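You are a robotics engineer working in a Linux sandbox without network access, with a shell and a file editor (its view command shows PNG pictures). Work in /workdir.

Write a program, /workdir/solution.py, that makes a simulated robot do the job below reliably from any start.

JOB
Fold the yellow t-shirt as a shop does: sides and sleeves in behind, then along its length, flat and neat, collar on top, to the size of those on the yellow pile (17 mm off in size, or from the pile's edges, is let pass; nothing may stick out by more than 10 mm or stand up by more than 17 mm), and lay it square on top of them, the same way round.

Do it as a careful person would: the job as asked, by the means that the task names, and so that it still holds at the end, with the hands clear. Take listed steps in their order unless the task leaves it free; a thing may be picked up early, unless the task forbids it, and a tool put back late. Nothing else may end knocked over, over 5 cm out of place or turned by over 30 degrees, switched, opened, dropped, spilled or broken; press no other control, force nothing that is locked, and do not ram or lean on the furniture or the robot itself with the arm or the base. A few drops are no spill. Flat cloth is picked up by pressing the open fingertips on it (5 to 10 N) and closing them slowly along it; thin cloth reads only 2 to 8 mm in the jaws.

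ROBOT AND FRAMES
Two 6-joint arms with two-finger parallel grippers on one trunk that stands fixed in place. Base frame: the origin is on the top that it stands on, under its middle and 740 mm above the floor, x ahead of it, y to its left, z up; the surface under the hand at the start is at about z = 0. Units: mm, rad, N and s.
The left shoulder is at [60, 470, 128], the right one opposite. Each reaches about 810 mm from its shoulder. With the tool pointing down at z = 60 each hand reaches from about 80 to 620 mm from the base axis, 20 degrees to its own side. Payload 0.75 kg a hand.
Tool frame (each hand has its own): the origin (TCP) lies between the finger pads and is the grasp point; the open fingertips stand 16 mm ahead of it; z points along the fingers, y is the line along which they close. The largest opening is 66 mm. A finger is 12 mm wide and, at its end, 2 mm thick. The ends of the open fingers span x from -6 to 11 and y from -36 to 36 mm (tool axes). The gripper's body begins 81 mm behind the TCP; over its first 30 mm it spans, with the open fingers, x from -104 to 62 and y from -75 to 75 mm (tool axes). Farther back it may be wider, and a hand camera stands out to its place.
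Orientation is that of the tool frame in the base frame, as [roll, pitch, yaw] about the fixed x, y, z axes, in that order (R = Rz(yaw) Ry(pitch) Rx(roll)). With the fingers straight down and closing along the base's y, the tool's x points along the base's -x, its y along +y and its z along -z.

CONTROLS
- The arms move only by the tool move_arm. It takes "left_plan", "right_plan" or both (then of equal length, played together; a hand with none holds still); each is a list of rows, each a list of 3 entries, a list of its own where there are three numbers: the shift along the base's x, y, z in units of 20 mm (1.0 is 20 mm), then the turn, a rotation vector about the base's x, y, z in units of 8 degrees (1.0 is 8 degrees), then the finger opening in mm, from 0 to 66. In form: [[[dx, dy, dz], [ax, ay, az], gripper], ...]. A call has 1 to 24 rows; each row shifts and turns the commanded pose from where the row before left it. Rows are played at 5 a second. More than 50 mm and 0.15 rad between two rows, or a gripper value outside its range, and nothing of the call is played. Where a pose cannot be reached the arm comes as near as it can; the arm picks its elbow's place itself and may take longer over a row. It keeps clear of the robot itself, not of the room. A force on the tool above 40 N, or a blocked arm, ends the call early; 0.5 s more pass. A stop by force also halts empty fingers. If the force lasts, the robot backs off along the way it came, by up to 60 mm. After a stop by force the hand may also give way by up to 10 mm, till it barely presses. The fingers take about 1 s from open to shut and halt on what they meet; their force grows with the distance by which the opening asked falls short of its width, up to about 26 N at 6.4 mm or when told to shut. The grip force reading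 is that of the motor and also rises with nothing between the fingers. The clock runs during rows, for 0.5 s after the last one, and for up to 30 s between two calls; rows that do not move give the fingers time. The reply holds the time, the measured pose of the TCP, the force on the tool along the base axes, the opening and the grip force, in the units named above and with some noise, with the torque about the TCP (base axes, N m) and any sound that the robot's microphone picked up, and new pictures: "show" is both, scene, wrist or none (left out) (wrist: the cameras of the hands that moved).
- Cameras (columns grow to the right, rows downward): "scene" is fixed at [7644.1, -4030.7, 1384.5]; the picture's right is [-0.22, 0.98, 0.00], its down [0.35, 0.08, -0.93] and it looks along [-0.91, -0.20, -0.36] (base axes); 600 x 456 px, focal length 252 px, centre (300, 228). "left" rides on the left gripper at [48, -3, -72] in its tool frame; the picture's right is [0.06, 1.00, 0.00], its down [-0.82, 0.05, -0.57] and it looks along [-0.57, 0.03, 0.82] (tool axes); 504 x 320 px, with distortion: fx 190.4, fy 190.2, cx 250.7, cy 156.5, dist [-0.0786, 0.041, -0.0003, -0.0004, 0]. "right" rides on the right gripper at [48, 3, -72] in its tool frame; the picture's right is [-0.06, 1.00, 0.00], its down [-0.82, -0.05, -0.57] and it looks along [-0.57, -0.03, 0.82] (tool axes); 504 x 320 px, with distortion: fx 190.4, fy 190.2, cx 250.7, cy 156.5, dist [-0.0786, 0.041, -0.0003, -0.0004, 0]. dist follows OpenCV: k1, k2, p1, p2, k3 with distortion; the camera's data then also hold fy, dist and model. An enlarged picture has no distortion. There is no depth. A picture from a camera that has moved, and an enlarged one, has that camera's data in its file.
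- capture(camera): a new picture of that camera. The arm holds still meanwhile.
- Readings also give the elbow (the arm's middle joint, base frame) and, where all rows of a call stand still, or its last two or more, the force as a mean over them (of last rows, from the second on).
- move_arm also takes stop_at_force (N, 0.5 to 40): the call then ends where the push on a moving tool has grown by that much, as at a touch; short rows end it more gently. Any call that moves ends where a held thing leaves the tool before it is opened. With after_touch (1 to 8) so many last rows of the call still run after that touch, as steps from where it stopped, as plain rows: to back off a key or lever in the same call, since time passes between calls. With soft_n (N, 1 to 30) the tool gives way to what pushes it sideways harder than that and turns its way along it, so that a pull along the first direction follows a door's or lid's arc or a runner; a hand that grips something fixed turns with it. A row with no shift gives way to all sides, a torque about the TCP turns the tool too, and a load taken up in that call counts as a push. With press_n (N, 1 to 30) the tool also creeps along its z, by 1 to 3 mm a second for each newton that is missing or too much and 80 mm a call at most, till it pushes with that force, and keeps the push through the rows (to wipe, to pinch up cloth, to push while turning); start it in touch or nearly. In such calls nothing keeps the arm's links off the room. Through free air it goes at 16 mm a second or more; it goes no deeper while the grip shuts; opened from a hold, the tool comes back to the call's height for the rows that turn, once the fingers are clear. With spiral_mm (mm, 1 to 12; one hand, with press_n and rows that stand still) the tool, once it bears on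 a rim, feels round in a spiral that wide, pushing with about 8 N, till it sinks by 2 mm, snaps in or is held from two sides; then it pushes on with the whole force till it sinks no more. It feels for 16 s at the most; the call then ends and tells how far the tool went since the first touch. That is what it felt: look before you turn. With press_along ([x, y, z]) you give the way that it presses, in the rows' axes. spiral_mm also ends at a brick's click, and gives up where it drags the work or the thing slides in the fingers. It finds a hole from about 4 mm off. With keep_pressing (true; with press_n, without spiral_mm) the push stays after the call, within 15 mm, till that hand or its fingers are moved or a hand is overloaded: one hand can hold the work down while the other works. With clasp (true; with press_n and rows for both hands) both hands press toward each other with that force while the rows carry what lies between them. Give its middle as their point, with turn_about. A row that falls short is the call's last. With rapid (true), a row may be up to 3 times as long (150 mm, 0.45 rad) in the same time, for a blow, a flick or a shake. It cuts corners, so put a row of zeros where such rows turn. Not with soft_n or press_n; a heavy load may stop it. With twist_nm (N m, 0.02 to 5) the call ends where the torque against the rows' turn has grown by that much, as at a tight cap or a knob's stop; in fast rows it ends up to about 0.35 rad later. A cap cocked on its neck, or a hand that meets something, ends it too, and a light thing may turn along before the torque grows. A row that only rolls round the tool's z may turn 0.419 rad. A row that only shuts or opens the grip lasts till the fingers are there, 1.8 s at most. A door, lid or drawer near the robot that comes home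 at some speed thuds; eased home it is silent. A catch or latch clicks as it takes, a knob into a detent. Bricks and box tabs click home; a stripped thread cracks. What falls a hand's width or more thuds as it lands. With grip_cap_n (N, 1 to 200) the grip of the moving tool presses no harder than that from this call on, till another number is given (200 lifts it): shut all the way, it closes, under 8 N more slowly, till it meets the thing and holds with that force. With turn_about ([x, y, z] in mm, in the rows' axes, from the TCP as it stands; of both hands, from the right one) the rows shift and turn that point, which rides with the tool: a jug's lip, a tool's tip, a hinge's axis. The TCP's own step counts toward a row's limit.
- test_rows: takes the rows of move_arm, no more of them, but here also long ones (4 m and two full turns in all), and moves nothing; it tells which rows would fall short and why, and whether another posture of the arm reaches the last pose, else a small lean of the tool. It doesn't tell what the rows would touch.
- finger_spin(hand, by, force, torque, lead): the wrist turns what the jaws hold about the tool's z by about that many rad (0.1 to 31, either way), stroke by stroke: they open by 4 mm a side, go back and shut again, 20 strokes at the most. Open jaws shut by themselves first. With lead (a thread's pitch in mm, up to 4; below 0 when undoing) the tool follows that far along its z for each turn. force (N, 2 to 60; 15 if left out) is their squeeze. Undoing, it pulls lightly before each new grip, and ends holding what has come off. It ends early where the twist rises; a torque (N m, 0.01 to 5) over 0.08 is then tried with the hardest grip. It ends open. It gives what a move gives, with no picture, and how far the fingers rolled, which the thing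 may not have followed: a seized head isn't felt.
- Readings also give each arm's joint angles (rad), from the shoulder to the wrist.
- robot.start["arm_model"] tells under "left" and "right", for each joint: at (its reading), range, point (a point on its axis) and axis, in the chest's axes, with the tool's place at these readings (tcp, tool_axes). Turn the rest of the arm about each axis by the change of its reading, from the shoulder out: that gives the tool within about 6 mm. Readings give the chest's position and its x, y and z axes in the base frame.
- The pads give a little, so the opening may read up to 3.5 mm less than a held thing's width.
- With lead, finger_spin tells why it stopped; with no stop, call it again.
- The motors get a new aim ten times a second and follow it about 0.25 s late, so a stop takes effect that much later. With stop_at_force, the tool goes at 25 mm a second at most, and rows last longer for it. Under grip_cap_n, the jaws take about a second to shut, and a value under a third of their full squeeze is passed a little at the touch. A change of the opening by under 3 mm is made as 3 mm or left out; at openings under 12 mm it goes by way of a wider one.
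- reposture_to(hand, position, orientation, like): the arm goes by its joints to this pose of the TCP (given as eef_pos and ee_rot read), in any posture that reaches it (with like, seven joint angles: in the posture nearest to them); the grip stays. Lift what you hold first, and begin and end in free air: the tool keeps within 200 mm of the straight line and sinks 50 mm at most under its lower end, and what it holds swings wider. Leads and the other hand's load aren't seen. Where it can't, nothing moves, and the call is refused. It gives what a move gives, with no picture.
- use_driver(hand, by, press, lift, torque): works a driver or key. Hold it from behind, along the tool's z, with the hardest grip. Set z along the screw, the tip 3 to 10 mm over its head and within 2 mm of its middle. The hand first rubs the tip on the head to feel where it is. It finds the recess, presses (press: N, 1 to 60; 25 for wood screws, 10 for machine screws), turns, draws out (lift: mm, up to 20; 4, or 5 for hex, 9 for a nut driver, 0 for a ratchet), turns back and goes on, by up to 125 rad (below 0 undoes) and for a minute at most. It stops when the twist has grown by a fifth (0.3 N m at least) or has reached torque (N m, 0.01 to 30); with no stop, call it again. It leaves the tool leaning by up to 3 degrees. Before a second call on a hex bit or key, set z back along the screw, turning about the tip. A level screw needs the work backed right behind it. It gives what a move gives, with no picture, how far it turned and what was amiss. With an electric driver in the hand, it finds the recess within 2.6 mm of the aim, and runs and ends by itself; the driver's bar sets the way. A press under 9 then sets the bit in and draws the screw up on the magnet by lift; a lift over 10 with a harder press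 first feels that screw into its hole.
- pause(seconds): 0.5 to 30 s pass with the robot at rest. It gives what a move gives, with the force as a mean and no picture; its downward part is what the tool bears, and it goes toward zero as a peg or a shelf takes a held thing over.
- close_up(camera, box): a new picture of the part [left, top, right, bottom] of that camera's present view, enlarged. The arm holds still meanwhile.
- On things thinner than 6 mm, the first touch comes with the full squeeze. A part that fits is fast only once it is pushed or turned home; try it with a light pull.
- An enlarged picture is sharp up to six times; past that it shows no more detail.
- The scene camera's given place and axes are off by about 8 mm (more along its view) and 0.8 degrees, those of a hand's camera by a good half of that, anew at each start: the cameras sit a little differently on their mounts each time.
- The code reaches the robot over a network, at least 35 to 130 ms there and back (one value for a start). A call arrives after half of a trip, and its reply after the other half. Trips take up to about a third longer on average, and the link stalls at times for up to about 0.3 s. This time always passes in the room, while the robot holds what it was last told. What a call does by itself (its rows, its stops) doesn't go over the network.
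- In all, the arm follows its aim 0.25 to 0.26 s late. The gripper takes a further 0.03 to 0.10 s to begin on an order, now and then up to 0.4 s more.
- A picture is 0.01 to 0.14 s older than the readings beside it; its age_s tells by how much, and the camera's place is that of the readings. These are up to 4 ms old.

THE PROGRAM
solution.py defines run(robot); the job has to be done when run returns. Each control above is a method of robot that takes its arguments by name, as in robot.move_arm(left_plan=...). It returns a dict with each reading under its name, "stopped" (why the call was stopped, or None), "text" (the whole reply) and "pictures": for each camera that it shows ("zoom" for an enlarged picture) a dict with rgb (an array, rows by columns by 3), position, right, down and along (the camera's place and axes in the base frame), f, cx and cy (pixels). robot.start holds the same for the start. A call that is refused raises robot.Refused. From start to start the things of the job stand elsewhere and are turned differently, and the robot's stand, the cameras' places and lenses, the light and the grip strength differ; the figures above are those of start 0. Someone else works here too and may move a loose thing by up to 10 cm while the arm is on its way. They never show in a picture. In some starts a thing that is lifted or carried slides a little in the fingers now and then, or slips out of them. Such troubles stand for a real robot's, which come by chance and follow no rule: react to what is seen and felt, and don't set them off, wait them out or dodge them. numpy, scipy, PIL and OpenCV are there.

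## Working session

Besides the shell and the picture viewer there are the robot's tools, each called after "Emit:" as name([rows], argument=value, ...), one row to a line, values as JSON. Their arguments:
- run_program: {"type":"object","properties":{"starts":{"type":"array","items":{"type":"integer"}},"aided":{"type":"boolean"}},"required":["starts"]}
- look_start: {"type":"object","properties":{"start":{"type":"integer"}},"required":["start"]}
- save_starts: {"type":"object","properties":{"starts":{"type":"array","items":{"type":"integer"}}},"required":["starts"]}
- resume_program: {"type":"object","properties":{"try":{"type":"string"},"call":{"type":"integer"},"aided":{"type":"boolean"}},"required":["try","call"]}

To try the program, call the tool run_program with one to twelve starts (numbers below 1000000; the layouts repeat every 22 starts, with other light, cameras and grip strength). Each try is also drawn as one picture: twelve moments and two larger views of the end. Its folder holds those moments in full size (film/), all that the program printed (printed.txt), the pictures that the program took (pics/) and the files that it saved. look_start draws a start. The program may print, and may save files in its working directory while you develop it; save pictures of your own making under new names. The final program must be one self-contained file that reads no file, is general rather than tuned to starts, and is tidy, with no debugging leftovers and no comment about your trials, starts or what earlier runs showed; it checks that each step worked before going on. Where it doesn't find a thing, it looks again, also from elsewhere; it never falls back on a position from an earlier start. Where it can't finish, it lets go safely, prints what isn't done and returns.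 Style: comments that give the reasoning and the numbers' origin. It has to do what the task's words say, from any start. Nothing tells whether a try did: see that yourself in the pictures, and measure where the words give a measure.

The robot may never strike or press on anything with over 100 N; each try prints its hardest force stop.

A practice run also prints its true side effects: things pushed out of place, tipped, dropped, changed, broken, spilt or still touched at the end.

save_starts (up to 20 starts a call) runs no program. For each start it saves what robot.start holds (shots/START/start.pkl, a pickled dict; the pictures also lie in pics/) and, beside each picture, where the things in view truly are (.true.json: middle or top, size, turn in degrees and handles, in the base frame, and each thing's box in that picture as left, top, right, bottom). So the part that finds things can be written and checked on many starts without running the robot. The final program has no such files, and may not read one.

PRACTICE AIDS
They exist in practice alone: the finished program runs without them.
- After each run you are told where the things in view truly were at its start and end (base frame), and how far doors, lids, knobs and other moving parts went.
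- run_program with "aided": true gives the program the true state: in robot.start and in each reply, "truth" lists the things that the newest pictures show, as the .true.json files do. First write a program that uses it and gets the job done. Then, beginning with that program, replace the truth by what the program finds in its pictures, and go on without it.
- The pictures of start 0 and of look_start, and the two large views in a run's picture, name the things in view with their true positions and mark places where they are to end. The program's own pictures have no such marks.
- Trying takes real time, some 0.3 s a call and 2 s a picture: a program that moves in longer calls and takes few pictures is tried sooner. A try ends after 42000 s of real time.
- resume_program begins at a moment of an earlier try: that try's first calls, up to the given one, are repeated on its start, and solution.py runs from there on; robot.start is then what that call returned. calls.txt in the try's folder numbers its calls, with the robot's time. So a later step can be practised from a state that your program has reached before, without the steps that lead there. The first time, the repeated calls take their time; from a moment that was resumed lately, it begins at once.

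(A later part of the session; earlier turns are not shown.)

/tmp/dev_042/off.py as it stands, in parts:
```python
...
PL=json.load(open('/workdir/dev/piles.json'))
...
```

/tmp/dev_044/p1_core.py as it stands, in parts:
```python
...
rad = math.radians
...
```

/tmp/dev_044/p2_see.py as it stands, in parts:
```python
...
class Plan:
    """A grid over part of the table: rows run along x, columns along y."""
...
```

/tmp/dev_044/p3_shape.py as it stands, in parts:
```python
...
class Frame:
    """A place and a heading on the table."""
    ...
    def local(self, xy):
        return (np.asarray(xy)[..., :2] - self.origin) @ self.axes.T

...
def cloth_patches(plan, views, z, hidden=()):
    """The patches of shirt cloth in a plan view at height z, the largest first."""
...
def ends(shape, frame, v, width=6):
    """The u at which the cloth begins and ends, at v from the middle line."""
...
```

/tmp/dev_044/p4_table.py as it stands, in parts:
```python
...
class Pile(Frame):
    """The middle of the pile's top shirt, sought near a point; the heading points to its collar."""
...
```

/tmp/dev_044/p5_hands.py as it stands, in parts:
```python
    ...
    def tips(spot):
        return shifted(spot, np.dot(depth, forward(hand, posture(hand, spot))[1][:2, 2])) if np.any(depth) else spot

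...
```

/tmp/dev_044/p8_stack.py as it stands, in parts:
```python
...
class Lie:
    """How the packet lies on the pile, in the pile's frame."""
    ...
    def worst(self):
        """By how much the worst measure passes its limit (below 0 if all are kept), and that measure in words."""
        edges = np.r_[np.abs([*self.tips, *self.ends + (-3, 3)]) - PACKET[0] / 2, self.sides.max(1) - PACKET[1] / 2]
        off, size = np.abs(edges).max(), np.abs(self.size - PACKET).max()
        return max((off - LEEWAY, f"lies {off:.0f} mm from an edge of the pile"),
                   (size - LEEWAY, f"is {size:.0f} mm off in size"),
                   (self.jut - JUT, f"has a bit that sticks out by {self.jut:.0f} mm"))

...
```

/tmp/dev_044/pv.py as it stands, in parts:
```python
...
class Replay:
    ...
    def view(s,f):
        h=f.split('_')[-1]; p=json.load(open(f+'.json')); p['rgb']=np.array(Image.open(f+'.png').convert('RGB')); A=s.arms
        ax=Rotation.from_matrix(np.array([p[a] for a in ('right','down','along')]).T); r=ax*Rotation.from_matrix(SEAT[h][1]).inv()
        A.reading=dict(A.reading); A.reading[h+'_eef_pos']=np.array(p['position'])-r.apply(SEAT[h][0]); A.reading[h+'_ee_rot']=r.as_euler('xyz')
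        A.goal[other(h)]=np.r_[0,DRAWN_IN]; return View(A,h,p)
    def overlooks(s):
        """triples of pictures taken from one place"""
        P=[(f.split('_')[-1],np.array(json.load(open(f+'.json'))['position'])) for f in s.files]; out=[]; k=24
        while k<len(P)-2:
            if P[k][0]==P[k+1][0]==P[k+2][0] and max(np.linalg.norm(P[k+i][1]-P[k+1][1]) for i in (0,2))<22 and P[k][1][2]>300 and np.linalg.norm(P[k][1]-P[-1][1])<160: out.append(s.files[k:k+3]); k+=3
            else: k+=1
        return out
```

View /tmp/c044.png

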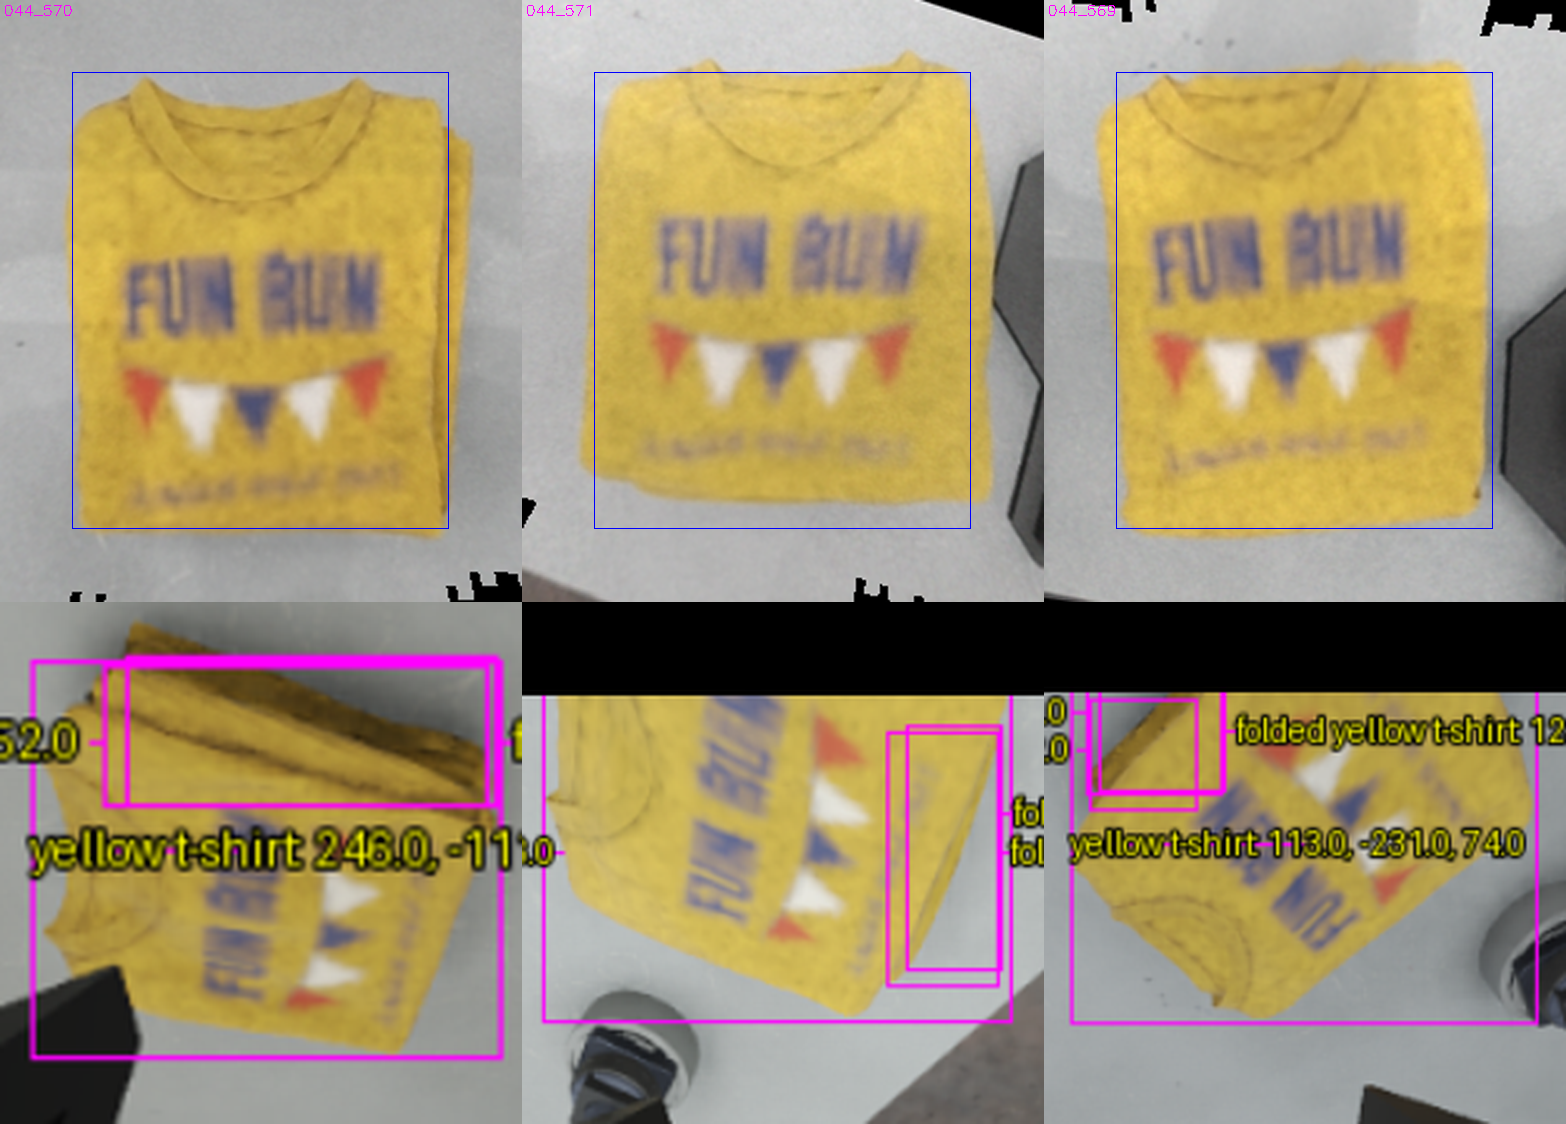

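```bash
cd /workdir/dev; export OMP_NUM_THREADS=1; cat > t76.py <<'E'
from pv import *
import types, off
off.LAID=lambda *a:None
TRUE={550:((160,-215),(248,-160)),561:((157,-275),(268,-301)),562:((71,-219),(188,-203)),563:((219,-263),(317,-317)),564:((118,-195),(231,-167)),565:((23,-215),(128,-175)),566:((243,-99),(350,-123)),568:((248,-232),(348,-175)),569:((113,-231),(238,-204)),570:((246,-111),(340,-165)),571:((-15,-250),(99,-229)),573:((190,-207),(300,-235))}
for s,(mid,neck) in TRUE.items():
    R=Replay(f'/workdir/runs/044_start{s}'); q=PL[str(s%22)][:3]; F=Frame(q[:2],rad(q[2])); p=None
    for fs in R.overlooks()[::-1]:
        vs=[R.view(f) for f in fs]
        if not all(v.dist.any() for v in vs): continue
        c=cloth_patches(Plan(F.origin,190,1.5),vs,72)
        if not c: continue
        size=np.ptp(F.local(c[0].outline),axis=0)
        if size[1]<179 and size[0]<222: p=Pile(vs,F.origin,130,62); break
    if p is None: print(s,'no bare pile'); continue
    L=Lie(types.SimpleNamespace(pile=p,overlook=lambda:[R.view(f) for f in R.files[-3:]]))
    print(s,'bare pile seen at',F.local(p.origin).round(),'tips',L.tips.round(),'ends',L.ends.round(),'sides',L.sides.max(1).round(),'size',L.size.round(),L.worst()[1],'| true mid',F.local(np.array(mid)).round(),'neck',F.local(np.array(neck)).round())
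E
python3 t76.py
```

```text
550 bare pile seen at [ 1. -3.] tips [-110.  112.] ends [-108.  107.] sides [89. 91.] size [223. 180.] has a bit that sticks out by 3 mm | true mid [-8.  0.] neck [96.  2.]
561 bare pile seen at [-1. -0.] tips [-117.  112.] ends [-114.  107.] sides [92. 97.] size [229. 190.] has a bit that sticks out by 4 mm | true mid [-7. -5.] neck [107.  -7.]
562 bare pile seen at [4. 4.] tips [-118.  113.] ends [-116.  106.] sides [ 92. 102.] size [231. 192.] has a bit that sticks out by 3 mm | true mid [-12.   5.] neck [106.   4.]
563 bare pile seen at [-4.  3.] tips [-116.  114.] ends [-112.  107.] sides [ 86. 108.] size [230. 194.] lies 13 mm from an edge of the pile | true mid [-10.  -3.] neck [102.  -5.]
564 bare pile seen at [-1.  1.] tips [-117.  112.] ends [-115.  105.] sides [ 88. 109.] size [230. 194.] lies 14 mm from an edge of the pile | true mid [-11.  -6.] neck [105. -14.]
565 bare pile seen at [-9.  3.] tips [-120.  107.] ends [-118.   98.] sides [91. 95.] size [227. 183.] lies 13 mm from an edge of the pile | true mid [-18.   1.] neck [94. -6.]
566 bare pile seen at [6. 6.] tips [-114.  107.] ends [-113.  101.] sides [92. 99.] size [222. 188.] lies 10 mm from an edge of the pile | true mid [-11.   2.] neck [99.  2.]
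568 bare pile seen at [3. 3.] tips [-115.  115.] ends [-113.  108.] sides [ 88. 106.] size [230. 192.] lies 12 mm from an edge of the pile | true mid [-5. -2.] neck [111.  -1.]
569 bare pile seen at [2. 4.] tips [-119.  116.] ends [-115.  112.] sides [97. 95.] size [235. 192.] has a bit that sticks out by 2 mm | true mid [-10.   2.] neck [116.  22.]
570 bare pile seen at [-3. -0.] tips [-113.  113.] ends [-110.  107.] sides [ 98. 105.] size [226. 201.] has a bit that sticks out by 7 mm | true mid [-7.  0.] neck [101.   6.]
571 bare pile seen at [3. 0.] tips [-104.  119.] ends [-102.  112.] sides [102. 110.] size [223. 205.] is 16 mm off in size | true mid [-1. -5.] neck [114. -12.]
573 bare pile seen at [-5. -0.] tips [-117.  113.] ends [-114.  104.] sides [94. 99.] size [230. 193.] has a bit that sticks out by 3 mm | true mid [-7. -0.] neck [106.   9.]
```

```bash
cd /workdir; cmp solution.py runs/044_start550/solution.py && echo "same as the version that ran"; grep -n "^import\|^from" solution.py; grep -nE "open\(|pickle|imwrite|imread|truth|json|DEV|NOTE|sleep" solution.py; grep -n "print(" solution.py; grep -nEi "#.*\b(trial|tries|earlier|runs?|layout|starts?)\b" solution.py; wc -l solution.py
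```

```text
same as the version that ran
12:import contextlib
13:import itertools
14:import math
15:import re
17:import cv2
18:import numpy as np
19:from scipy import ndimage, optimize
20:from scipy.spatial.transform import Rotation
2258:            print(f"Beginning again: {trouble}.")
2267:        print(f"The shirt is folded to {length:.0f} by {width:.0f} mm and lies on the pile.")
2269:        print(f"The shirt does not lie neatly folded on the pile: {trouble}.")
23:# Kinematics.  Lengths and joint ranges are those of robot.start["arm_model"]:
829:# The shirt's outline.  In the shirt's own frame u runs from the collar's two
2047:    # The collar has to trail on something from the start, so that it stays behind.
2273 solution.py
```

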